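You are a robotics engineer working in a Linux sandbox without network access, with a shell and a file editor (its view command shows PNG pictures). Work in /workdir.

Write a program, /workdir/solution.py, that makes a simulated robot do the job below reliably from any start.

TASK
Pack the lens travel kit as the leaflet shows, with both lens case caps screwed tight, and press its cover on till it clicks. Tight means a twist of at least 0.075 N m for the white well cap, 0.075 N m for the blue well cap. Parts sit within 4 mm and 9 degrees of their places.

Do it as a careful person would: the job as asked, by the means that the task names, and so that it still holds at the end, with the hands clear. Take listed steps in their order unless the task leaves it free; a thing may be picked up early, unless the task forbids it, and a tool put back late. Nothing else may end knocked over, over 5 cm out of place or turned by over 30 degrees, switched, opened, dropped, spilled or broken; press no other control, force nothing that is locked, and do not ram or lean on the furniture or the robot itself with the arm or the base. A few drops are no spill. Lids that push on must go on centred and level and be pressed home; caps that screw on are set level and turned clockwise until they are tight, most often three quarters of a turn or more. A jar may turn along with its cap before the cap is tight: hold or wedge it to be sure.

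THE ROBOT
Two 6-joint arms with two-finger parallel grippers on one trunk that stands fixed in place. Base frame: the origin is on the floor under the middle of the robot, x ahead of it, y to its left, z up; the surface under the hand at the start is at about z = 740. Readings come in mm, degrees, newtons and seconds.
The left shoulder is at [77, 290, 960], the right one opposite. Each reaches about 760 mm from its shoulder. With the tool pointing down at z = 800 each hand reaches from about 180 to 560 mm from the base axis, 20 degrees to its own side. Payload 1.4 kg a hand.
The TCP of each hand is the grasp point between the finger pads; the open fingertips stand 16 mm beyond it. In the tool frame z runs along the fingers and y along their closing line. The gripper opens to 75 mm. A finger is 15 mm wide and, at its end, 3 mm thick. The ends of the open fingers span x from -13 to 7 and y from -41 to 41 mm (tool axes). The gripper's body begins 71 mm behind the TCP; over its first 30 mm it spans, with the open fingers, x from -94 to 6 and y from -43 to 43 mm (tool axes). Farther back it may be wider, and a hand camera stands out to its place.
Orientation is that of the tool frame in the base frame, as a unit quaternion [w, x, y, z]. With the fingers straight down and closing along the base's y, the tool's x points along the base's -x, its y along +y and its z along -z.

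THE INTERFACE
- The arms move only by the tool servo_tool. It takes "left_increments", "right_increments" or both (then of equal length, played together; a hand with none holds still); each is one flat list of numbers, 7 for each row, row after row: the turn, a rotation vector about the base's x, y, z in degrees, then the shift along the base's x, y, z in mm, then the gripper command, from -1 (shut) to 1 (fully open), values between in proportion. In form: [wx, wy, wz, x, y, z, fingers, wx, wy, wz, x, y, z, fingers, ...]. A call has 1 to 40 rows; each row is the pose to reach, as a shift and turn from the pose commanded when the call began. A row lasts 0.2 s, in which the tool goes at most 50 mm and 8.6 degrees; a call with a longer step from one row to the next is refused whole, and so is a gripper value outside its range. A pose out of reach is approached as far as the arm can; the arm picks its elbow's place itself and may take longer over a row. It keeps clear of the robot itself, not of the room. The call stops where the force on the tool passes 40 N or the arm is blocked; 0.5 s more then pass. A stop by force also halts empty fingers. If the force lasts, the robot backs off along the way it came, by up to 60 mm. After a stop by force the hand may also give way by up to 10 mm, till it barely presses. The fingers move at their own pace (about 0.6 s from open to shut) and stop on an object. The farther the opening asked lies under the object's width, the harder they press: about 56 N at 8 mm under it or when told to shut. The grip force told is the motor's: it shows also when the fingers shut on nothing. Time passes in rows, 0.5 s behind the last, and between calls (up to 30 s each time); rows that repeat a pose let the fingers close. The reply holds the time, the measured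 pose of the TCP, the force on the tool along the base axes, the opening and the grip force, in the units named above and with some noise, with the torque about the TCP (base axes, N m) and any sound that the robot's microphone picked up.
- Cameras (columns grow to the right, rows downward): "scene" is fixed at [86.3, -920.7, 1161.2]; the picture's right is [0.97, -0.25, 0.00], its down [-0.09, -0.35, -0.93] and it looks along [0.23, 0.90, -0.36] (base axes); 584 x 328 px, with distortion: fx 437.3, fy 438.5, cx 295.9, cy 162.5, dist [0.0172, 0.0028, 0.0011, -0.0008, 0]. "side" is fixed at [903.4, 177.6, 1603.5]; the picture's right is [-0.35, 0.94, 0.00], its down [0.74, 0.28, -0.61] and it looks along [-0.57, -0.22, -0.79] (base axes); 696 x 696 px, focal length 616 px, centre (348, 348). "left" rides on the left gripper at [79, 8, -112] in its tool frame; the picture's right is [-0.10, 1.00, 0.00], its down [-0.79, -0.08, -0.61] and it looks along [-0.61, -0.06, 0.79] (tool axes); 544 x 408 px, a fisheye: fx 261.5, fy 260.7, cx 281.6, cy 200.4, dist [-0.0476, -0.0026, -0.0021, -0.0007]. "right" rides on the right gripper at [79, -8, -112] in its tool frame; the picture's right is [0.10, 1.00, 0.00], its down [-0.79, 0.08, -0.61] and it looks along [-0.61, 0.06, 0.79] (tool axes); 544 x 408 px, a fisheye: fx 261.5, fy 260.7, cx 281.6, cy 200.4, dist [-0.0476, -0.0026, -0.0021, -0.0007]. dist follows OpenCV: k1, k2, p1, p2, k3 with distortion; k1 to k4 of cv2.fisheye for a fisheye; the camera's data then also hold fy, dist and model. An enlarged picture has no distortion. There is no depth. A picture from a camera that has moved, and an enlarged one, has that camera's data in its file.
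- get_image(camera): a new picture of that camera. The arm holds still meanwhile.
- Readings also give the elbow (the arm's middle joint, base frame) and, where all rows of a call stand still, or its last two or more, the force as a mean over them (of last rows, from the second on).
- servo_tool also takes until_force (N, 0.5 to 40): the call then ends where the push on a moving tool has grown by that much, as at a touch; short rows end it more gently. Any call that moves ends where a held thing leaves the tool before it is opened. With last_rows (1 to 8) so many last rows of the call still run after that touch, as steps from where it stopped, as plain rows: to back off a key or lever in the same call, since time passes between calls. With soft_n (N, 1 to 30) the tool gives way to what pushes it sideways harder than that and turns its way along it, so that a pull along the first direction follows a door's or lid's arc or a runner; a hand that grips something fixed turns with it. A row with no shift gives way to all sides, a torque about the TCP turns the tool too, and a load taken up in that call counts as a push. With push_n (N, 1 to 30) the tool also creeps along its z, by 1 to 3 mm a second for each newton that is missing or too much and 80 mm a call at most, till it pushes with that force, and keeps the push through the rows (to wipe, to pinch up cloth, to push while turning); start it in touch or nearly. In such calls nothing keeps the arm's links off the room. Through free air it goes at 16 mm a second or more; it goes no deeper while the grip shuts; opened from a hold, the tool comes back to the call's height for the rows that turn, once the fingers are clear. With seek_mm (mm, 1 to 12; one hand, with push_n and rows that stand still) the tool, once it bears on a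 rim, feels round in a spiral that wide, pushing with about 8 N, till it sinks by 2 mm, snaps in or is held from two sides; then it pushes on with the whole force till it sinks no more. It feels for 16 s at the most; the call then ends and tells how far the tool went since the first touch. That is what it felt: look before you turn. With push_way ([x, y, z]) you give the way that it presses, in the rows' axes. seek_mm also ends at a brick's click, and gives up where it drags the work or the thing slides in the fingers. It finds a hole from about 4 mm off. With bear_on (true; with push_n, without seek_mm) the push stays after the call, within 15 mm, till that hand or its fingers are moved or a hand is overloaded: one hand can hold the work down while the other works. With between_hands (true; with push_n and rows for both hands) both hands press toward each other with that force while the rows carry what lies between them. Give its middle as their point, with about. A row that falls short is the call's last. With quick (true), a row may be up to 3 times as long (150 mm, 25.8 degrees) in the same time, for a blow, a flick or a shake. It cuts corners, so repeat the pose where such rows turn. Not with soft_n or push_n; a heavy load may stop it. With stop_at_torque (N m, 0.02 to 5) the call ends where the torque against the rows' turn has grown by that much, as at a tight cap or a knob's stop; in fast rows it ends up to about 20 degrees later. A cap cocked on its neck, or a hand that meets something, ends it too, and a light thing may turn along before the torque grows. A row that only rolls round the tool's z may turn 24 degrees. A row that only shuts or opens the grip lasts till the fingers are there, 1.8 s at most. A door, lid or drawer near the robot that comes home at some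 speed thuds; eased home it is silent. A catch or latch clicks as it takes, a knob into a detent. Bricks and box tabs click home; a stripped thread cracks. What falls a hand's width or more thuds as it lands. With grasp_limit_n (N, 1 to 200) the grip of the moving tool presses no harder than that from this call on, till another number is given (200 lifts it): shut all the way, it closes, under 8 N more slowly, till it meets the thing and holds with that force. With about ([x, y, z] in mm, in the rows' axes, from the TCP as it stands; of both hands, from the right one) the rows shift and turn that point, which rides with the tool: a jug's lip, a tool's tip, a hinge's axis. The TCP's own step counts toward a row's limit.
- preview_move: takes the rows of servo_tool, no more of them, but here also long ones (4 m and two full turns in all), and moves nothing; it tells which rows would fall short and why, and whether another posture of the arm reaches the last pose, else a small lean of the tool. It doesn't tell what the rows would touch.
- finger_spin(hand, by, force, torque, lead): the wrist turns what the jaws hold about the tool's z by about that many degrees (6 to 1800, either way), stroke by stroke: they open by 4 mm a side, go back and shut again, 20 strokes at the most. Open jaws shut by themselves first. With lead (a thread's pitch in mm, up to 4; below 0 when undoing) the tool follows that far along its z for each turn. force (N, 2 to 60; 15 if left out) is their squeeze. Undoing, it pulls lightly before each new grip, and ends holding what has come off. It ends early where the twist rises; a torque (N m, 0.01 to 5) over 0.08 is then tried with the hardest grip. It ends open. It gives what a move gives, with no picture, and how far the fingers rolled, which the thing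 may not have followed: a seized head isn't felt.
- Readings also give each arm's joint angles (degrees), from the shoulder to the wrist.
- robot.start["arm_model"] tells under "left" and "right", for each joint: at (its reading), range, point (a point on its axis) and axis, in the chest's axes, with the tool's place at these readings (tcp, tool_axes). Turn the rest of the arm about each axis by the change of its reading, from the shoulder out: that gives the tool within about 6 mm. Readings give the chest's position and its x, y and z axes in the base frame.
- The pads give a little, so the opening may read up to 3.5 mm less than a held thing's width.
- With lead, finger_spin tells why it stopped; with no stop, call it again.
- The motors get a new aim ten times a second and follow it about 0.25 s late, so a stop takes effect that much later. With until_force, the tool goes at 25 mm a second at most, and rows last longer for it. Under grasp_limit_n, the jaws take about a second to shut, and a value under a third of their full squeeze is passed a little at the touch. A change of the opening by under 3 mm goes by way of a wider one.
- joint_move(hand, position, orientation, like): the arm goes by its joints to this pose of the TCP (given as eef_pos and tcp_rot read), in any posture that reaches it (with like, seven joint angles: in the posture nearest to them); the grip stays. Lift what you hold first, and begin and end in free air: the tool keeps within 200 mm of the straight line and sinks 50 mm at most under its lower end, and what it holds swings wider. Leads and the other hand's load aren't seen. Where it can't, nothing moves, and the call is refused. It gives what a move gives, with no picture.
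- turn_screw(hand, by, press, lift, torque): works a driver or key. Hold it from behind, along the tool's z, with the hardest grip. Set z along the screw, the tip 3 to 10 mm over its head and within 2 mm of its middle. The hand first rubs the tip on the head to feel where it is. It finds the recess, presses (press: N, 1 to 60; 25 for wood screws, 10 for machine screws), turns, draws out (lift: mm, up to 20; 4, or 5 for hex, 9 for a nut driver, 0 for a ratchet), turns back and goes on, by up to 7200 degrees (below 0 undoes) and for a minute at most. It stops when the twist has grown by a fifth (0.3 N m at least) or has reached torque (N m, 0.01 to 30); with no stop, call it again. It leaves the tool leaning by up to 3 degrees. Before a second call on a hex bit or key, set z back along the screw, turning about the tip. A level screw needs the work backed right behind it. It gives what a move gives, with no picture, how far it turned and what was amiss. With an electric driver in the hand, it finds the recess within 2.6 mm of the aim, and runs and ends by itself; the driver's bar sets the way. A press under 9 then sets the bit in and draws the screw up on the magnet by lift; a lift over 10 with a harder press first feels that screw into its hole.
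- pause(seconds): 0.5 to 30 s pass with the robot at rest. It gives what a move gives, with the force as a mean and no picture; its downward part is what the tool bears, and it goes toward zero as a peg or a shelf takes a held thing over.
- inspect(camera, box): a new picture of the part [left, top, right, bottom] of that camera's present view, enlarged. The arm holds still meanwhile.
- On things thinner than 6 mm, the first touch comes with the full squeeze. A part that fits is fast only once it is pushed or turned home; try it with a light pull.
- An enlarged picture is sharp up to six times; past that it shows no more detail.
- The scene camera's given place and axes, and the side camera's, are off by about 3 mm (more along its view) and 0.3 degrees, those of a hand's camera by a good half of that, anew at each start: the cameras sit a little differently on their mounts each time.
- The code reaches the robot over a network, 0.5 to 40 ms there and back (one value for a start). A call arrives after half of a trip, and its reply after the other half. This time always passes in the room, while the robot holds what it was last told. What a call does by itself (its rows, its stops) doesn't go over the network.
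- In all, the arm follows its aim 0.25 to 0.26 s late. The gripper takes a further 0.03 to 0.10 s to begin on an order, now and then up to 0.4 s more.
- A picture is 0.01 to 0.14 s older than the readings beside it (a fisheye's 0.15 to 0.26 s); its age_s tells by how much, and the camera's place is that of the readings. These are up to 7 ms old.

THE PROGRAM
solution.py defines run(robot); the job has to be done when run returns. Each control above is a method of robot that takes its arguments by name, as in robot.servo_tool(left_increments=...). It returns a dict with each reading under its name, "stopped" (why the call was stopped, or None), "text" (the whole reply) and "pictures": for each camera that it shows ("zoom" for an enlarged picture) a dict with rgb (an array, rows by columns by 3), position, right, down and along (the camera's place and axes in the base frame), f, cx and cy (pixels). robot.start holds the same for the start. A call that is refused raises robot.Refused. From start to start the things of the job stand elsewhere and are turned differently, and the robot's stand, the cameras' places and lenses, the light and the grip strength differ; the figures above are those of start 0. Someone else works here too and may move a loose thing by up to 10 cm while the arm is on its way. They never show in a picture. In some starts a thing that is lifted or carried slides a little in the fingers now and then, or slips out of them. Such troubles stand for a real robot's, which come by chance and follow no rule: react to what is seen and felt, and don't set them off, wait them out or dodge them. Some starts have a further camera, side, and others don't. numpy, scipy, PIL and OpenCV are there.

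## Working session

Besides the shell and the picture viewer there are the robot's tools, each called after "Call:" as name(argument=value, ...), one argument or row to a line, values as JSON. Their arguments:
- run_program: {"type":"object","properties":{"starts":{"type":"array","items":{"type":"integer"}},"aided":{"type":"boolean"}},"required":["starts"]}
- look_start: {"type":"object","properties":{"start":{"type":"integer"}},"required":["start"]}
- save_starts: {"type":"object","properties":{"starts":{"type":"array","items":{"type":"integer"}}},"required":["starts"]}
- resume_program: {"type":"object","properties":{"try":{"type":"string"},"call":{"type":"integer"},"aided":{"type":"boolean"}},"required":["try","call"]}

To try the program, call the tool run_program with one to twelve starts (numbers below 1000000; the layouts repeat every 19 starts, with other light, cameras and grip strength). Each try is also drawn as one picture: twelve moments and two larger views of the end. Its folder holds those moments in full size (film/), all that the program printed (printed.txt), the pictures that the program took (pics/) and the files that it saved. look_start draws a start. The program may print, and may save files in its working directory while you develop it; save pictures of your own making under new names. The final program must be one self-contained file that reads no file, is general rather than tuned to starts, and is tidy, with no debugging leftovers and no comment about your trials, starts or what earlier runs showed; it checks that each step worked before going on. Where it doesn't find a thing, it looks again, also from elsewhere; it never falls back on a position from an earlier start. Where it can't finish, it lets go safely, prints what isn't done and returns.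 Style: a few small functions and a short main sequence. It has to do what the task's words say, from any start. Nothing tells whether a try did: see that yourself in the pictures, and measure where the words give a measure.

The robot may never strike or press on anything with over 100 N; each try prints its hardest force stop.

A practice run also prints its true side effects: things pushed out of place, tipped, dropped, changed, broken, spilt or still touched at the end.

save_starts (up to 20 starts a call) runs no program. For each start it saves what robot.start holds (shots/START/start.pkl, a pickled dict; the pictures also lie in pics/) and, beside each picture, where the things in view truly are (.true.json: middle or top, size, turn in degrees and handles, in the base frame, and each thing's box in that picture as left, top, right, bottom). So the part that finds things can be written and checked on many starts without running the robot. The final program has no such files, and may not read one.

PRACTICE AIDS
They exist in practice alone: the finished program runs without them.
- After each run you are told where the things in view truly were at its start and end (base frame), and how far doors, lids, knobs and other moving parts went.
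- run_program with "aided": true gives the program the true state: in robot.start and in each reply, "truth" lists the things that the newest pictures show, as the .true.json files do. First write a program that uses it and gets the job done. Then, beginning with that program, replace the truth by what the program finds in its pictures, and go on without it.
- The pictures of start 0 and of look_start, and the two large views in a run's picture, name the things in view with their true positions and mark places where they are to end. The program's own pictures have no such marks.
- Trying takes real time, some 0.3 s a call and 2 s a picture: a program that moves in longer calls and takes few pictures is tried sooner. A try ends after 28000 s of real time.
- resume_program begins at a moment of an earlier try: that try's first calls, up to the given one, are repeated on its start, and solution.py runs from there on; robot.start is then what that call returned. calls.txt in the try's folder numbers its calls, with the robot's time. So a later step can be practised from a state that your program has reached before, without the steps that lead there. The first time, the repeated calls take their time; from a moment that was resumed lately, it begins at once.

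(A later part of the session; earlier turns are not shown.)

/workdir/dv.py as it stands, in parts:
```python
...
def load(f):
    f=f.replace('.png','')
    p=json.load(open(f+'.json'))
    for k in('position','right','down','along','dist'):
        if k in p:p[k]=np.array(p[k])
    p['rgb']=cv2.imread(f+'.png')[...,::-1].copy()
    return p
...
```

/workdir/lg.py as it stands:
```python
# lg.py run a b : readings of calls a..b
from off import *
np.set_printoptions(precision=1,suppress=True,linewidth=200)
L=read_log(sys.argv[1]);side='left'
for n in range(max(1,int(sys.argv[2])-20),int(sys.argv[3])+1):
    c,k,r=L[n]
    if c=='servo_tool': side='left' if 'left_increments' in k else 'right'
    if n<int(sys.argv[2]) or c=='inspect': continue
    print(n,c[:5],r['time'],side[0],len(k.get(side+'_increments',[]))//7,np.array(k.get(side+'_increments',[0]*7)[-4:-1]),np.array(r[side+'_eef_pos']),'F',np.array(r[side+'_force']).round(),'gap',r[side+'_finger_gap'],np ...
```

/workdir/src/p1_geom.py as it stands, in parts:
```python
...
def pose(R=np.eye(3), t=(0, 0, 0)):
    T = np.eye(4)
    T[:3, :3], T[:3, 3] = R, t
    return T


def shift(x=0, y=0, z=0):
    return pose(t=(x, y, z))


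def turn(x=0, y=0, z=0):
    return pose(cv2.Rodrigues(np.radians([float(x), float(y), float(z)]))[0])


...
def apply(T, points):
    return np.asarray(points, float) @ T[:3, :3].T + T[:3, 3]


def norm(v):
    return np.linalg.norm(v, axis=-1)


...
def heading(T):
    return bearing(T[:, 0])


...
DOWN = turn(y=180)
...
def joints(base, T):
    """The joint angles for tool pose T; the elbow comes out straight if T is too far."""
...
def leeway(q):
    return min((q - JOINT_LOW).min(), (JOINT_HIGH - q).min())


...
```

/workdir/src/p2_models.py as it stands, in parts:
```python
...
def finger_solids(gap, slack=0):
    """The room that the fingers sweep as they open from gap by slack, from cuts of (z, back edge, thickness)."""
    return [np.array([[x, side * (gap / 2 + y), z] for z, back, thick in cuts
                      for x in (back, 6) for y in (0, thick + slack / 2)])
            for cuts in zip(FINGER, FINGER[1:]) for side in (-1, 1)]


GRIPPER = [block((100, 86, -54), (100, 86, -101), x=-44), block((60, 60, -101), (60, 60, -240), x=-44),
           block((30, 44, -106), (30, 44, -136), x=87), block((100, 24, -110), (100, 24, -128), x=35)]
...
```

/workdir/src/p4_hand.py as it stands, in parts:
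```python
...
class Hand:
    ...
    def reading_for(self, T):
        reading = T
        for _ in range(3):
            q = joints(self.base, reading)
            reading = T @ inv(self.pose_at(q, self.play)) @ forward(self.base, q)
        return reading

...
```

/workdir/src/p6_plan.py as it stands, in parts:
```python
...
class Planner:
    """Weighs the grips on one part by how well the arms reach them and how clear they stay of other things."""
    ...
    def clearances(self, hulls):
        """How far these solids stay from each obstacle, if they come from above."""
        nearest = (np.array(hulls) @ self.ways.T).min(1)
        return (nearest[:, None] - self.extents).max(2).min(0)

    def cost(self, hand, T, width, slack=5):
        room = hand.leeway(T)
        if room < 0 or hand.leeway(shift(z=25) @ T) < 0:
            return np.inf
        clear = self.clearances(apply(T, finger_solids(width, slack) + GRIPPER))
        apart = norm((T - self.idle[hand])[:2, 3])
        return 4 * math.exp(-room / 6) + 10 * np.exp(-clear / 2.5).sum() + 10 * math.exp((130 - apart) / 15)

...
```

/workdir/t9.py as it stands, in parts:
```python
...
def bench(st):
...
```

```bash
cd /workdir; cat ed.py su.py pr.sh smoke.py t9.py; ls runs | tail -12
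```

```text
def sub(f,a,b):
    import glob
    f=glob.glob(f'/workdir/src/p{f}_*.py')[0] if isinstance(f,int) else f
    s=open(f).read(); assert s.count(a)==1,(f,a,s.count(a)); open(f,'w').write(s.replace(a,b))
# su.py runs : one line per run part: pecks, low scores, troubles
import sys,glob,re
for d in sorted(x for r in sys.argv[1:] for x in glob.glob(f'/workdir/runs/{r}')):
    L=[l.strip() for l in open(d+'/printed.txt') if l.strip()];out=[];cur=None
    def flush():
        if cur: out.append(cur['h']+('' if cur['p']==1 else ' P%d'%cur['p'])+''.join(' '+x for x in cur['x']))
    for l in L:
        w=l.split()
        if l.startswith('=='):
            flush();m=re.match(r'== (\D+) (\d+) (\w)\w+ cost (\S+) width (\d+) tilt (\d+)',l);n=m[1].split()
            cur=dict(h='%s@%s%s%s'%(n[0][:3]+(n[1][0] if len(n)>1 else ''),m[2],m[3],m[6])+(' c'+m[4] if float(m[4])>12 else '')+' HOP'*('HOP' in l),p=0,x=[])
            continue
        X=cur['x'] if cur else out
        if w[0]=='peck': cur['p']+=1
        elif w[0]=='twist': X.append('%s%s:%s%s'%(w[1][0],w[3],w[5],'T'*(w[6]=='True')))
        elif w[0] in('pre','seen') and float(w[1])<.55: X.append(w[0]+w[1])
        elif w[0]=='kit' and (float(w[2])<.6 or int(w[3])<90): X.append('k'+w[1][0]+'!')
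        elif w[0]=='TEXT' and 'torque grew' not in l: X.append('<%s %s>'%(w[1],l.split('[',1)[1][1:46]))
        elif w[0] in('The','Stopped:','GIVEUP','Traceback','NOTE'): X.append('{%s}'%l[:70])
        elif l.startswith('find tray'): X.append('ROUND(%s)'%w[2])
    flush();print(d.split('/')[-1],' | '.join(out))
#!/bin/bash
# pr.sh run [pattern-to-drop]
grep . /workdir/runs/$1/printed.txt | grep -v "${2:- kit \|settle\|TEXT\| find }" | tr -s ' ' | sed '/seen/s/\] \[.*//' | cut -c1-130
# smoke.py layouts : runs solution.py against a kinematic echo with stubbed vision
from t9 import *
import io,contextlib
time.sleep=lambda s:None
class Echo:
    Refused=Replay.Refused
    def __init__(s,st):
        s.start=s.r=pickle.load(open(f'shots/{st}/start.pkl','rb'));s.T={k:read_pose(s.r,k) for k in('left','right')};s.M={k:inv(s.T[k])@camera_pose(s.start['pictures'][k]) for k in s.T};s.n=0;s.t=0;s.turned=0;s.pics=0
    def inspect(s,camera,box):
        assert 0<=box[0]<box[2]<=544 and 0<=box[1]<box[3]<=408,box
        s.n+=1;s.pics+=1;C=s.T[camera]@s.M[camera]
        return dict(pictures=dict(zoom=dict(rgb=np.full((64,64,3),170,np.uint8),f=60,cx=32,cy=32,position=C[:3,3],right=C[:3,0],down=C[:3,1],along=C[:3,2])))
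    def pause(s,**k): s.n+=1;s.t+=.5;return s.r
    def servo_tool(s,**k):
        s.r=dict(s.r,stopped=None,text='',heard='snap');s.n+=1
        for side in s.T:
            if side+'_increments' in k:
                R=np.reshape(k[side+'_increments'],(-1,7));P=[s.T[side]]+[changed(s.T[side],r[:6]) for r in R];s.t+=.5+.2*len(R)
                D=np.array([change(a,b) for a,b in zip(P,P[1:])]);assert norm(D[:,:3]).max()<8.6 and norm(D[:,3:]).max()<50 and 0<len(R)<=40 and abs(R[:,6]).max()<=1,(norm(D[:,:3]).max(),len(R))
                base=np.array([60,300 if side=='left' else -300,960]);lw=min(leeway(joints(base,T)) for T in P)
                if lw<-1: print('LEEWAY',s.n,side,lw,min((joints(base,T) for T in P),key=leeway).round(),file=sys.stderr)
                if 'stop_at_torque' in k:
                    for i,d in enumerate(D):
                        s.turned-=d[2]
                        if s.turned>=275: P=P[:i+2];s.r['stopped']='torque';break
                s.T[side]=T=P[-1];x,y,z,w=Rotation.from_matrix(T[:3,:3]).as_quat();s.r[side+'_eef_pos']=T[:3,3].tolist();s.r[side+'_tcp_rot']=[w,x,y,z]
                s.r[side+'_finger_gap']=(R[-1,6]+1)*37.5 or s.width-1
        return s.r
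for st in map(int,sys.argv[1:]):
    G={};exec(compile(open('solution.py').read().split('import pickle, traceback')[0],'solution.py','exec'),G);E=G['REC']=Echo(st);b0=bench(st)
    G['fit']=lambda v,s,g,*a,**k:G['Fit'](g,1,200,np.eye(6))
    G['match_kit']=lambda *a,**k:G['Find'](1,b0.kit.pose)
    G['search']=lambda v,p,*a:[G['Find'](1,o.pose) for o in b0.parts+b0.spares if o.name==p.name and o.pose is not None]
    pk=G['Errand'].pick
    def pick2(P,g,*a): E.width=g.width;E.turned=0;return pk(P,g,*a)
    G['Errand'].pick=pick2
    o=io.StringIO()
    try:
        with contextlib.redirect_stdout(o): G['run'](E)
    finally: open('tmp/smoke.txt','w').write(o.getvalue())
    print(st,'calls',E.n,'pics',E.pics,'t %.0f'%E.t,*[l[:60].strip() for l in o.getvalue().split('\n') if l.startswith(('The','Stop','GIVE','     twist')) or 'HOP' in l],sep=' | ')
from off import *
LAY={**pickle.load(open('tmp/layA.pkl','rb')),**pickle.load(open('tmp/layB.pkl','rb'))}
def bench(st):
    b=Bench(Fake(pickle.load(open(f'shots/{st}/start.pkl','rb'))));D=LAY[st]
    b.kit=Kit(b.hands,np.eye(4));b.kit.state=D['kit']
    for h in b.hands: i=D['order'].index(h.side);h.errors=D['kit'][23*i:23*i+23]
    for p,T in zip(b.parts+b.spares,D['poses']): p.pose=T
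    if b.parts[-1].pose is None: b.parts[-1].pose=shift(585,245,744)@turn(z=-90)
    import off;f=off.fit;off.fit=lambda v,s,g,*a:Fit(g,0,0,0)
    import io,contextlib
    with contextlib.redirect_stdout(io.StringIO()): b.find_tray([])
    off.fit=f;return b
def tell(g): return '%s w%d t%d z%d'%(g.hand.side[0],g.width,180-lean(g.tool)+.5,g.tool[2,3])
if __name__=='__main__':
  for st in map(int,sys.argv[1:]):
    b=bench(st);o=[];t0=time.time()
    for p in b.parts:
        if p.pose is None: o.append(p.name+' missing');continue
        al=[x for x in b.parts if x.name==p.name and not x.packed and x.pose is not None]
        if len(al)>1: share_out(b,al)
        for k in range(3):
            P=Planner(b,p);c,g,s=P.plan()
            if c>14 or lean(g.tool)<135 or s is not None: o.append('%s c%.0f %s %s'%(p.name[:8],c,tell(g),'' if s is None else 'HOP %s'%s[:2,3].round()))
            if s is None: break
            p.pose=s
        p.seat=P.best_seat(g,inv(g.tool));p.pose=b.kit.pose@p.seat;p.packed=True
    print(st,*o,'t%.0f'%(time.time()-t0),sep='; ')
021_start0
021_start1
021_start12
021_start2
021_start3
021_start7
022_start11
022_start3
023_start0
023_start1
023_start12
023_start2
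```

```bash
cd /workdir && python3 su.py '023*'; ./pr.sh 023_start12 ' kit \|settle\|TEXT\| find \|flown' | sed -n '38,130p'
```

```text
023_start0 ROUND(0.84) | lenc@80r0 | whic@110r5 P4 seen0.53 r6:179 r5:91T r4:0T | bluc@195r20 r1:197 r1:74T r0:0T | blub@268l25 | blub@300l20 | blub@334l20 | blub@366l15 | purb@401l15 | purb@435l10 | purb@471l10 | purb@504l10 | mir@537r5 P2 | wip@571r0 | twet@604r0 | wan@634r5 | solb@665r15 P2 | salb@700r0 | cleb@733r0 | drob@763r15 | cov@793l10 <820 heard: snap']> {The kit is packed and its cover has clicked on.}
023_start1 ROUND(0.81) | lenc@79r0 | whic@109r15 c24.0 seen0.51 seen0.52 r1:185 r1:86T r1:0T | bluc@180r5 pre0.53 r6:187 r6:83T r5:0T | blub@248l10 | blub@281l0 | blub@313l0 | blub@344l5 | purb@374l10 | purb@405l5 | purb@438l10 | purb@470l5 | mir@503r0 | wip@536r0 | twet@569r0 | wan@599r5 | solb@630r35 | salb@662r5 P2 | cleb@696r5 | drob@728r10 | cov@760l15 P2 <788 heard: snap']> {The kit is packed and its cover has clicked on.}
023_start12 ROUND(0.90) | lenc@81r0 P3 | whic@116r45 r5:160T r6:109T r5:-1T | bluc@192r5 P0 pre0.39 {The blue cap: it is not where it was.} ROUND(0.94) | bluc@239r5 r15:187 r16:84T r15:-0T | blub@315r45 P15 {The blue blister: it would not go in.} ROUND(0.85) | blub@429r40 P15 {The blue blister: it would not go in.} ROUND(0.90) | blub@547l25 P15 seen0.50 seen0.43 seen0.41 seen0.50 seen0.51 {The blue blister: it would not go in.} ROUND(0.73) | blub@676l20 P15 seen0.39 seen0.43 seen0.41 seen0.41 seen0.50 {The blue blister: it would not go in.} ROUND(0.74) ROUND(0.87) ROUND(0.91) {GIVEUP the blue blister is not in sight} {Stopped: too many rounds. Not done: blue blister, blue blister, blue b}
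023_start2 ROUND(0.85) | lenc@78r0 pre0.54 | whic@109r40 r0:179 r1:90T r1:0T | bluc@185r0 r6:197 r5:73T r4:-0T | blub@255l10 | blub@288l10 | blub@319l5 | blub@349l10 | purb@380l15 | purb@411l15 | purb@445l10 | purb@476l5 | mir@507r5 | wip@544r0 | twet@577r15 | wan@608r0 | solb@640r35 | salb@672r10 | cleb@703r50 P2 pre0.53 | drob@736r15 | cov@770l25 <796 heard: snap']> {The kit is packed and its cover has clicked on.}
 peck [0 0] [0. 0.] [-0.16 0.06 -0.21 -1.13 0.06 1.3 ]
 home [-0.15 0.06 -0.24 -0.85 -0.44 0.89]
 gap 31.0 59.8
 twist right tilt 15 turn 187 False 31.0 [ 0.6 3.67 -2.6 ]
 gap 31.0 59.5
 twist right tilt 16 turn 84 True 31.0 [-2.54 -0.5 -0.44]
 gap 31.0 60.1
 twist right tilt 15 turn -0 True 31.0 [1.39 0.27 0.52]
 seen 0.99 [157, 120
== blue blister 315 right cost 3.5 width 7 tilt 45 z 45 [464.79 171.59 745.85] 
 pre 0.93 0.99 [ 0.01 -0.29 -0.13 -0.37 -1.88 -0.17] z 745.7
 pre 0.93 0.99 [-0.07 -0.09 -0.09 0.14 -0.33 0.38] z 746.1
 gap 6.1 60.1
 seen 0.88 [74
 seen 0.68 [73, 84
 peck [ 0 -1] [0. 0.] [-0.14 0.77 -0.04 -3.33 -0.52 14.11]
 peck [ 0 -1] [-0.19 -0.78] [ 0.06 0.77 -0.36 -2.34 0.34 13.81]
 peck [ 0 -1] [0.95 0.62] [-0.11 1.22 0.08 -3.5 -0.57 14.48]
 seen 0.87 [73, 83
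 peck [ 0 -1] [0. 0.] [-0.13 0.55 -0.3 -1.37 -0.29 12.14]
 peck [ 0 -1] [ 0.97 -1.28] [ 0.06 0.78 -0.25 -1.56 -0.51 11.96]
 peck [ 0 -1] [0.18 1.78] [-0.34 1.01 -0.04 -4.02 -0.59 14.18]
 seen 0.82 [73, 84
 peck [ 0 -1] [0. 0.] [ 0.12 1.1 -0.38 -3.23 1.69 14.15]
 peck [ 0 -1] [ 2.12 -0.07] [ 0.03 0.79 0.01 -0.86 -1.22 11.15]
 peck [ 0 -1] [-1.6 1.6] [ 0.39 2.09 0.26 -10.64 2.34 15.98]
 seen 0.83 [73, 86
 peck [ 0 -1] [0. 0.] [-0.21 0.95 0.11 -4.06 -2.25 13. ]
 peck [ 0 -1] [1.66 1.91] [-0.21 0.95 0.19 -2.84 -0.72 12.44]
 peck [ 0 -1] [-2.64 -0.28] [-0.38 1.11 -0.28 -5.06 -0.3 15.41]
 seen 0.80 [73, 85
 peck [ 0 -1] [0. 0.] [-0.07 0.96 -0.14 -3.07 0.02 13.31]
 peck [ 0 -1] [-0.5 2.84] [-0.19 1.08 0.02 -5.14 -0.98 15.19]
 peck [ 0 -1] [-1.63 -2.51] [-0.04 0.59 -0.34 -2.86 -1.6 12.53]
The blue blister: it would not go in.
TROUBLE 385
== blue blister 429 right cost 5.3 width 7 tilt 40 z 45 [409.01 211.22 746.05] 
 pre 0.97 1.00 [-0.01 -0.05 1. 0.31 -3.38 0.36] z 746.4
 pre 0.67 0.94 [-0.02 0.01 -0.04 -0.24 2.07 -2.15] z 744.3
 gap 6.1 59.7
 seen 0.80 [69
 seen 0.76 [67, 81
 peck [ 0 -1] [0. 0.] [ 1.43 2.31 -0.12 -8.57 7.52 22.03]
 peck [ 0 -1] [-0.2 -0.77] [ 1.33 1.94 -0.15 -9.13 6. 22.15]
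 peck [ 0 -1] [0.95 0.61] [ 1.23 2.26 -0.03 -9.17 5.74 21.71]
 seen 0.64 [68, 83
 peck [ 0 -1] [0. 0.] [ 1.2 1.93 -0.01 -7.89 6.61 19.28]
 peck [ 0 -1] [ 0.95 -1.29] [ 1.41 1.97 -0.07 -6.74 6.12 20.2 ]
 peck [ 0 -1] [0.2 1.78] [ 1.26 1.94 -0.02 -8.39 6.6 19.77]
 seen 0.62 [68, 81
 peck [ 0 -1] [0. 0.] [ 1.21 1.74 0.1 -8.25 5.35 19.6 ]
 peck [ 0 -1] [ 2.11 -0.11] [ 1.18 1.84 -0.03 -6.4 4.67 19.45]
 peck [ 0 -1] [-1.57 1.63] [ 0.92 1.7 -0.12 -8.77 5.64 19.29]
 seen 0.60 [68, 81
 peck [ 0 -1] [0. 0.] [ 1.11 1.78 -0.16 -7.25 6.31 19.2 ]
 peck [ 0 -1] [1.71 1.87] [ 1.1 1.84 0.3 -6.72 6.04 19.13]
 peck [ 0 -1] [-2.64 -0.21] [ 1.08 1.67 -0.05 -9.14 5.95 18.84]
 seen 0.62 [68, 81
 peck [ 0 -1] [0. 0.] [ 1.11 1.82 -0.02 -8.24 4.9 19.16]
 peck [ 0 -1] [-0.42 2.85] [ 0.85 2.03 0.35 -9.79 5.92 19.89]
 peck [ 0 -1] [-1.7 -2.46] [ 1.25 1.85 -0.07 -9.1 4.69 19.53]
The blue blister: it would not go in.
TROUBLE 504
== blue blister 547 left cost 4.9 width 28 tilt 25 z 44 [451.34 346.4 746.02] 
 pre 0.61 0.59 [-0.02 0.06 -0.02 0.38 -0.44 -0.43] z 745.6
 pre 0.62 0.55 [ 0.04 0.11 0.21 -0.35 0.24 0.22] z 745.8
 gap 27.0 59.5
 seen 0.75 [81
 seen 0.50 [81, 48
 peck [ 0 -1] [0. 0.] [ 1.86 -0.22 -0.33 1.26 7.45 23.47]
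 peck [ 0 -1] [-0.23 -0.77] [ 1.9 -0.35 -0.26 1.07 6.94 23.67]
 peck [ 0 -1] [0.97 0.58] [ 2.02 -0.3 -0.27 1.47 8.79 24.39]
 seen 0.43 [82, 46
 peck [ 0 -1] [0. 0.] [ 2.59 -0.32 -0.27 0.82 10.68 25.25]
 peck [ 0 -1] [ 0.91 -1.31] [ 2.55 -0.14 -0.1 -0.11 8.47 24.27]
 peck [ 0 -1] [0.26 1.77] [ 2.37 -0.34 -0.33 1.06 10.93 24.1 ]
 seen 0.41 [85, 47
 peck [ 0 -1] [0. 0.] [ 1.37 -0.23 -0.02 -1.01 4.29 17.41]
 peck [ 0 -1] [ 2.11 -0.16] [ 1.14 -0.11 -0.18 1.65 3.84 18.09]
 peck [ 0 -1] [-1.54 1.66] [ 1.41 -0.29 -0.29 1.28 5.33 18. ]
 seen 0.50 [79, 47
 peck [ 0 -1] [0. 0.] [ -0.2 -0.29 -0.06 -0.99 -27.97 -1.34]
 home [10.9 -0.3 -0.17 -0.68 15.97 23.48]
 peck [ 0 -1] [1.77 1.8 ] [ 1.6 -0.01 0.01 0.53 -20.05 5.76]
 home [10.99 -0.15 -0.15 0.94 15.6 24. ]
 peck [ 0 -1] [-2.65 -0.12] [ 2.47 -0.25 -0.34 0.1 -16.85 8.66]
 home [10.8 -0.33 -0.19 0.68 15.14 23.07]
 seen 0.51 [82, 59
 peck [ 0 -1] [0. 0.] [ -4.95 -0.05 -0.06 -2.69 -37.91 -5.95]
 home [ 6.85 -0.2 -0.01 -1.35 12.98 25.57]
 peck [ 0 -1] [-0.31 2.87] [ -0.69 0.06 -0.02 -1.69 -18.71 2.14]
 home [ 7.18 -0.15 0.05 -1.64 14.82 25.06]
 peck [ 0 -1] [-1.79 -2.4 ] [ -5.29 -0.09 -0.22 -1.36 -38.64 -12.12]
```

```bash
cd /workdir && for s in 1 2 12; do ./pr.sh 023_start$s ' kit \|TEXT\| find \|flown\|seen\| pre \|gap' | awk '/^==/{p=($0 ~ /tilt (3|4|5)[05]/)} p' | head -24; done; python3 lg.py 023_start12 330 336 j
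```

```text
== solution bottle 630 right cost 2.1 width 19 tilt 35 z 68 [ 667.99 -383.17 740.53] 
 settle [ 0.12 -1.72 -0.05]
 peck [0 0] [0. 0.] [-0.23 -0.4 -0.19 0.81 -0.58 6.29]
 home [-0.04 -0.55 -0.18 1.64 0.05 -0.66]
== white cap 109 right cost 7.5 width 32 tilt 40 z 19 [ 692.82 -432.44 744.42] 
 settle [-1.45 -0.16 -2.77]
 settle [-0.51 -0.34 2.31]
 settle [-0.19 -0.29 2.2 ]
 settle [ 0.39 -0.35 2.19]
 peck [0 0] [0. 0.] [-0.1 -0.06 0.49 0.48 1.66 2.57]
 home [ 0.16 -0.13 0.03 1.09 1.41 2.07]
 settle [ 0.03 -0.02 -1.03]
 twist right tilt 0 turn 179 False 31.0 [-1.97 -0.51 -2.45]
 settle [-1.75 0.19 -2.47]
 settle [-0.75 0.13 -0.68]
 twist right tilt 1 turn 90 True 31.0 [-0.04 0.49 0.33]
 settle [-2.45 0.59 -0.03]
 settle [0.85 0.76 3.22]
 settle [0.71 0.34 2.92]
 settle [-0.23 0.08 1.54]
 twist right tilt 1 turn 0 True 31.0 [ 1.34 -1.04 -1.07]
== solution bottle 640 right cost 2.1 width 19 tilt 35 z 68 [ 680.73 -286.73 738.84] 
 settle [-0.17 0.98 -2.4 ]
 settle [ 0.16 -0.2 0.58]
 peck [0 0] [0. 0.] [ 0.28 -0.03 -0.03 -1.02 -0.04 6.06]
 home [ 0.58 -0.28 0.13 -0.9 1.32 -0.07]
== cleaner bottle 703 right cost 4.3 width 19 tilt 50 z 66 [ 733.82 -377.45 742.85] 
 settle [ 0.15 1.12 -1.82]
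== white cap 116 right cost 10.4 width 32 tilt 45 z 18 [ 722.43 -463.45 742.16] 
 settle [ 1.97 -0.57 1.69]
 settle [-1.49 0.6 -1.65]
 settle [-0.42 0.2 0.83]
 peck [0 0] [0. 0.] [ 0.1 -0.3 -0.03 -0.57 -0.23 1.93]
 home [ 0.26 -0.12 0.06 -0.55 0.25 1.84]
 settle [-0.26 -1. -1.79]
 settle [-0.18 -0.55 0.11]
 twist right tilt 5 turn 160 True 31.0 [ 0.25 -2.84 -3.97]
 settle [-1.68 1.59 1.16]
 settle [0.31 0.91 2.28]
 settle [0.03 0.93 2.67]
 settle [-1.68 -1.12 -0.81]
 twist right tilt 6 turn 109 True 31.0 [-1.11 0.39 1.51]
 settle [-0.63 0.21 0.8 ]
 twist right tilt 5 turn -1 True 31.0 [-0.33 1.44 -1.34]
== blue blister 315 right cost 3.5 width 7 tilt 45 z 45 [464.79 171.59 745.85] 
 settle [-1.06 -0.4 -0.44]
 peck [ 0 -1] [0. 0.] [-0.14 0.77 -0.04 -3.33 -0.52 14.11]
 peck [ 0 -1] [-0.19 -0.78] [ 0.06 0.77 -0.36 -2.34 0.34 13.81]
 peck [ 0 -1] [0.95 0.62] [-0.11 1.22 0.08 -3.5 -0.57 14.48]
 peck [ 0 -1] [0. 0.] [-0.13 0.55 -0.3 -1.37 -0.29 12.14]
 peck [ 0 -1] [ 0.97 -1.28] [ 0.06 0.78 -0.25 -1.56 -0.51 11.96]
 peck [ 0 -1] [0.18 1.78] [-0.34 1.01 -0.04 -4.02 -0.59 14.18]
330 servo 535.5 r 5 [  2.5  -0.9 -87.6] [566.4  41.1 818. ] F [-1. -1.  1.] gap 6.1 [ 30.  57.   0.  66.  14.  69. -21.]  
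331 pause 536.5 r 0 [0 0 0] [566.5  41.  818.4] F [1. 0. 1.] gap 6.1 [ 30.  57.   0.  66.  14.  69. -21.]  
336 servo 542.8 r 26 [ -0.3  -0.2 -22.7] [568.2  41.5 805.6] F [-8. -5.  4.] gap 6.1 [ 30.  59.   0.  64.  14.  70. -21.]  
```

```bash
cd /workdir && cat lg.py; for s in 0 1 2 12; do grep . runs/023_start$s/printed.txt | grep 'flown\|^==' | python3 -c "
import sys,re,numpy as np
h=''
for l in sys.stdin:
    if l.startswith('=='): h=l.strip()[:90];k=0;continue
    v=np.array(re.findall(r'-?\d+\.\d*',l),float)
    if np.linalg.norm(v[3:])>7: print($s,h,v)
"; done
```

```text
# lg.py run a b : readings of calls a..b
from off import *
np.set_printoptions(precision=1,suppress=True,linewidth=200)
L=read_log(sys.argv[1]);side='left'
for n in range(max(1,int(sys.argv[2])-20),int(sys.argv[3])+1):
    c,k,r=L[n]
    if c=='servo_tool': side='left' if 'left_increments' in k else 'right'
    if n<int(sys.argv[2]) or c=='inspect': continue
    print(n,c[:5],r['time'],side[0],len(k.get(side+'_increments',[]))//7,np.array(k.get(side+'_increments',[0]*7)[-4:-1]),np.array(r[side+'_eef_pos']),'F',np.array(r[side+'_force']).round(),'gap',r[side+'_finger_gap'],np.array(r[side+'_joint angles']).round() if 'j' in sys.argv else '',r.get('heard') or '',(r.get('stopped') or '')[:50])
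0 == white cap 110 right cost 4.8 width 32 tilt 5 z 19 [ 341.12 -291.31  743.6 ] [-0.68  0.29 -1.09 -0.65 -2.71 -8.23]
1 == cover 760 left cost 0.6 width 15 tilt 15 z 93 [440.88 208.5  745.04] [ 1.09  1.12 -0.01 -2.11  2.81 -6.2 ]
12 == white cap 116 right cost 10.4 width 32 tilt 45 z 18 [ 722.43 -463.45  742.16] [-0.17  0.28 -0.7  -0.6  -3.14 -7.28]
12 == white cap 116 right cost 10.4 width 32 tilt 45 z 18 [ 722.43 -463.45  742.16] [-0.49  0.11 -1.23  0.12 -1.31 -7.01]
12 == blue blister 315 right cost 3.5 width 7 tilt 45 z 45 [464.79 171.59 745.85] [ 0.14  1.17 -0.06 -2.55  0.29 -6.97]
12 == blue blister 547 left cost 4.9 width 28 tilt 25 z 44 [451.34 346.4  746.02] [  1.27   2.47   0.28  -3.36   1.82 -17.49]
12 == blue blister 547 left cost 4.9 width 28 tilt 25 z 44 [451.34 346.4  746.02] [-0.73 -1.89 -0.14  3.16 -1.34 12.51]
12 == blue blister 547 left cost 4.9 width 28 tilt 25 z 44 [451.34 346.4  746.02] [-0.39 -1.01 -0.15  1.61 -0.63  6.81]
12 == blue blister 676 left cost 5.4 width 28 tilt 20 z 44 [404.32 298.84 744.55] [ 0.95  1.77  0.61 -2.95  1.88 -9.14]
12 == blue blister 676 left cost 5.4 width 28 tilt 20 z 44 [404.32 298.84 744.55] [-0.93 -1.81 -0.14  3.02 -2.57 13.86]
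```

```bash
cd /workdir && cp -r src bak/src_ctx5 && cat > q.py <<'E'
from t9 import *
for st,name in((10,'cleaner bottle'),(17,'saline bottle')):
    b=bench(st);p=[x for x in b.parts if x.name==name][0]
    for o in b.parts[:b.parts.index(p)]: o.pose=b.kit.pose@o.seat;o.packed=True
    P=Planner(b,p);h=b.hands[0]
    print(st,p.pose[:3,3],'tray',b.tray[:2,3],heading(b.tray),[(o.name,o.pose[:3,3].round()) for o in b.parts+b.spares if not o.packed and o.pose is not None],h.errors[[1,2,3,7,9,10,11,15,17]])
    for tips in(60,63):
      for bite in(2,0,-2):
        best=[]
        for tilt in np.arange(55,82,2.5):
          for az in range(0,360,5):
            height=tips+bite*math.cos(math.radians(tilt))+6.5*abs(math.sin(math.radians(tilt)))
            T=p.pose@shift(0,0,height)@turn(z=az)@turn(y=-tilt)@DOWN@shift(.5,0,bite-16)
            if T[0,2]<.7: continue
            c=P.cost(h,T,19.5,12)
            if c<1e9: cl=P.clearances(apply(T,finger_solids(19.5,12)+GRIPPER));best.append((round(c,1),tilt,az,round(h.leeway(T),1),round(cl.min(),1),int(cl.argmin()-len(cl)),joints(h.base,h.reading_for(T)).round()))
        best.sort(key=lambda x:x[0]);print(tips,bite,*best[:2])
E
python3 q.py 2>&1 | sed 's/np.float64//g'
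```

```text
10 [ 818.08 -282.93  738.85] tray [ 533.87 -267.08] 1.129161065915028 [('cleaner bottle', array([ 818., -283.,  739.])), ('drops bottle', array([ 475., -352.,  746.])), ('cover', array([589., 304., 744.])), ('green blister', array([459., 261., 746.])), ('green blister', array([408., 306., 745.]))] [  0.27  -1.62  -2.06  -0.3  -11.29   1.02  -1.38   0.62  -0.51]
60 2 ((129.7), (77.5), 95, (6.2), (-6.4), -1, array([  0.,  91.,  25., -11.,  -3.,  -3.])) ((130.6), (77.5), 90, (5.0), (-6.4), -1, array([  2.,  91.,  24., -10.,   4.,  -2.]))
60 0 ((14.7), (75.0), 95, (0.4), (-0.2), -1, array([ 0., 92., 19., -4., -3., -3.])) ((128.4), (77.5), 95, (10.4), (-6.4), -1, array([  0.,  89.,  29., -13.,  -3.,  -3.]))
60 -2 ((12.1), (75.0), 95, (7.1), (-0.2), -1, array([ 0., 89., 26., -8., -3., -3.])) ((12.4), (75.0), 90, (6.0), (-0.2), -1, array([ 2., 90., 25., -7.,  4., -1.]))
63 2 ((40.4), (77.5), 95, (7.0), (-3.4), -1, array([  0.,  90.,  26., -11.,  -3.,  -3.])) ((41.1), (77.5), 90, (5.9), (-3.4), -1, array([  2.,  90.,  25., -10.,   4.,  -2.]))
63 0 ((6.4), (75.0), 95, (1.7), (2.8), -1, array([ 0., 91., 21., -4., -3., -3.])) ((39.3), (77.5), 95, (11.0), (-3.4), -1, array([  0.,  88.,  30., -13.,  -3.,  -3.]))
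63 -2 ((4.4), (75.0), 95, (7.7), (2.8), -1, array([ 0., 88., 27., -8., -3., -3.])) ((4.7), (75.0), 90, (6.6), (2.8), -1, array([ 2., 89., 26., -7.,  4., -1.]))
17 [ 825.78 -243.92  739.91] tray [ 526.26 -258.8 ] 1.6867850851790678 [('saline bottle', array([ 826., -244.,  740.])), ('cleaner bottle', array([ 513., -243.,  743.])), ('drops bottle', array([ 429., -228.,  745.])), ('cover', array([579., 285., 743.])), ('green blister', array([450., 238., 746.])), ('green blister', array([398., 280., 746.]))] [ 0.19 -0.3   2.06 -0.5   8.54  2.83 -0.83  0.92  0.13]
60 2 ((20.7), (72.5), 85, (10.2), (-1.7), -7, array([  5.,  86.,  29., -10.,   5.,   6.])) ((23.2), (72.5), 90, (11.3), (-2.0), -7, array([  4.,  86.,  30., -11.,  -1.,   4.]))
60 0 ((3.4), (70.0), 90, (5.4), (4.4), -7, array([ 4., 87., 24., -4., -1.,  4.])) ((3.8), (70.0), 85, (3.7), (4.7), -7, array([ 5., 88., 23., -3.,  5.,  6.]))
60 -2 ((1.7), (70.0), 90, (9.4), (6.1), -7, array([ 4., 85., 28., -6., -1.,  4.])) ((1.8), (70.0), 85, (8.2), (6.4), -7, array([ 5., 86., 27., -5.,  5.,  6.]))
63 2 ((13.8), (72.5), 85, (10.5), (-0.6), -7, array([  5.,  86.,  30., -10.,   5.,   6.])) ((15.4), (72.5), 90, (11.6), (-0.9), -7, array([  4.,  85.,  31., -11.,  -1.,   4.]))
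63 0 ((2.4), (70.0), 90, (5.7), (6.1), -7, array([ 4., 87., 25., -4., -1.,  4.])) ((2.8), (70.0), 85, (4.1), (6.3), -7, array([ 5., 88., 23., -3.,  5.,  6.]))
63 -2 ((1.3), (70.0), 90, (9.6), (7.5), -7, array([ 4., 85., 29., -6., -1.,  4.])) ((1.5), (70.0), 85, (8.4), (7.7), -7, array([ 5., 85., 27., -5.,  5.,  6.]))
```

```bash
cd /workdir && python3 lg.py 023_start12 548 574 j | cut -c1-170; python3 - <<'E'
import json
for s in (10,17):
    d=json.load(open(f'/workdir/shots/{s}/pics/000_scene.true.json'))
    d=d if isinstance(d,list) else d.get('things',d)
    print([(t['name'][:14],t.get('centre') or t.get('middle')) for t in d if 'bottle' in t['name'] or 'kit' in t['name'] or 'base' in t['name']])
E
```

```text
548 servo 934.6 l 9 [156.6 198.1 -50.2] [443.5 340.7 900. ] F [ 1. -0.  1.] gap 38.0 [ -6.  17.   0. 104.  38.  88.  -3.]  
549 pause 935.6 l 0 [0 0 0] [443.5 340.4 900. ] F [-0. -0. -1.] gap 38.0 [ -6.  17.   0. 104.  38.  88.  -3.]  
551 servo 936.8 l 3 [ -0.1   0.7 -73.1] [444.6 340.4 830. ] F [ 0. -0.  2.] gap 38.0 [ -6.  23.   0. 112.  22.  88.  -3.]  
552 pause 937.8 l 0 [0 0 0] [444.6 340.5 830.1] F [0. 0. 1.] gap 38.0 [ -6.  23.   0. 112.  22.  88.  -3.]  
554 servo 938.6 l 1 [ -0.4  -0.1 -19.7] [443.6 340.3 810.1] F [-1.  0.  2.] gap 38.0 [ -6.  26.   0. 114.  18.  88.  -3.]  
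555 servo 939.9 l 4 [ -0.1  -0.5 -24.4] [444.7 340.  785.8] F [-0.  0.  2.] gap 38.0 [ -6.  29.   0. 116.  13.  88.  -3.]  
556 servo 941.0 l 2 [0. 0. 0.] [444.6 340.2 785.7] F [-1. -0.  1.] gap 27.0 [ -6.  29.   0. 116.  13.  88.  -3.]  
557 servo 942.4 l 4 [ 0.7 -1.  27.3] [442.4 339.6 805.8] F [-1. -1. -1.] gap 27.0 [ -6.  26.   0. 114.  18.  88.  -3.]  
558 servo 945.3 l 11 [ 117.5 -287.2   90.8] [558.6  54.7 890.6] F [-2.  1. -0.] gap 27.0 [26. 66.  0. 24. 68. 88. -2.]  
559 pause 946.3 l 0 [0 0 0] [560.2  54.4 885.8] F [11. -4.  1.] gap 27.0 [26. 66.  0. 24. 68. 88. -2.]  
560 pause 947.3 l 0 [0 0 0] [558.9  54.9 883.8] F [11. -6.  0.] gap 27.0 [26. 66.  0. 24. 68. 88. -2.]  
561 pause 948.3 l 0 [0 0 0] [558.9  54.9 883.9] F [10. -5.  1.] gap 27.0 [26. 66.  0. 24. 68. 88. -2.]  
562 servo 949.2 l 2 [ 3.3 -1.9 17.5] [565.4  51.  914.8] F [ 3. -1. -0.] gap 27.0 [26. 60.  0. 30. 63. 88. -3.]  
563 pause 950.2 l 0 [0 0 0] [565.3  51.8 913.8] F [-9.  4. -3.] gap 27.0 [26. 60.  0. 30. 63. 88. -3.]  
564 pause 951.2 l 0 [0 0 0] [565.4  51.7 913.9] F [-8.  4. -4.] gap 27.0 [26. 60.  0. 30. 63. 88. -3.]  
565 servo 952.1 l 2 [ -3.    1.6 -12.5] [564.1  53.1 907.5] F [-12.   5.  -2.] gap 27.0 [26. 62.  0. 29. 64. 88. -2.]  
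566 pause 953.2 l 0 [0 0 0] [564.   52.7 908.2] F [-1. -1.  1.] gap 27.0 [26. 62.  0. 29. 64. 88. -2.]  
569 servo 954.9 l 5 [  0.6   0.7 -87.1] [567.7  51.4 824.9] F [-14.   6.  -1.] gap 27.0 [26. 68.  0. 35. 55. 88. -2.]  
570 pause 956.0 l 0 [0 0 0] [565.4  51.4 821.2] F [-0. -1.  0.] gap 27.0 [26. 68.  0. 35. 56. 88. -2.]  
571 pause 957.0 l 0 [0 0 0] [565.4  51.4 821.3] F [-1. -0. -0.] gap 27.0 [26. 68.  0. 35. 56. 88. -2.]  
[('travel kit bas', [540.0, 28.0, 752.0]), ('sealed solutio', [388.0, -327.0, 779.0]), ('sealed saline ', [400.0, -461.0, 775.0]), ('sealed cleaner', [810.0, -287.0, 775.0]), ('sealed drops b', [470.0, -353.0, 774.0])]
[('travel kit bas', [550.0, 24.0, 752.0]), ('sealed solutio', [417.0, -353.0, 779.0]), ('sealed saline ', [821.0, -241.0, 775.0]), ('sealed cleaner', [509.0, -242.0, 779.0]), ('sealed drops b', [425.0, -227.0, 774.0])]
```

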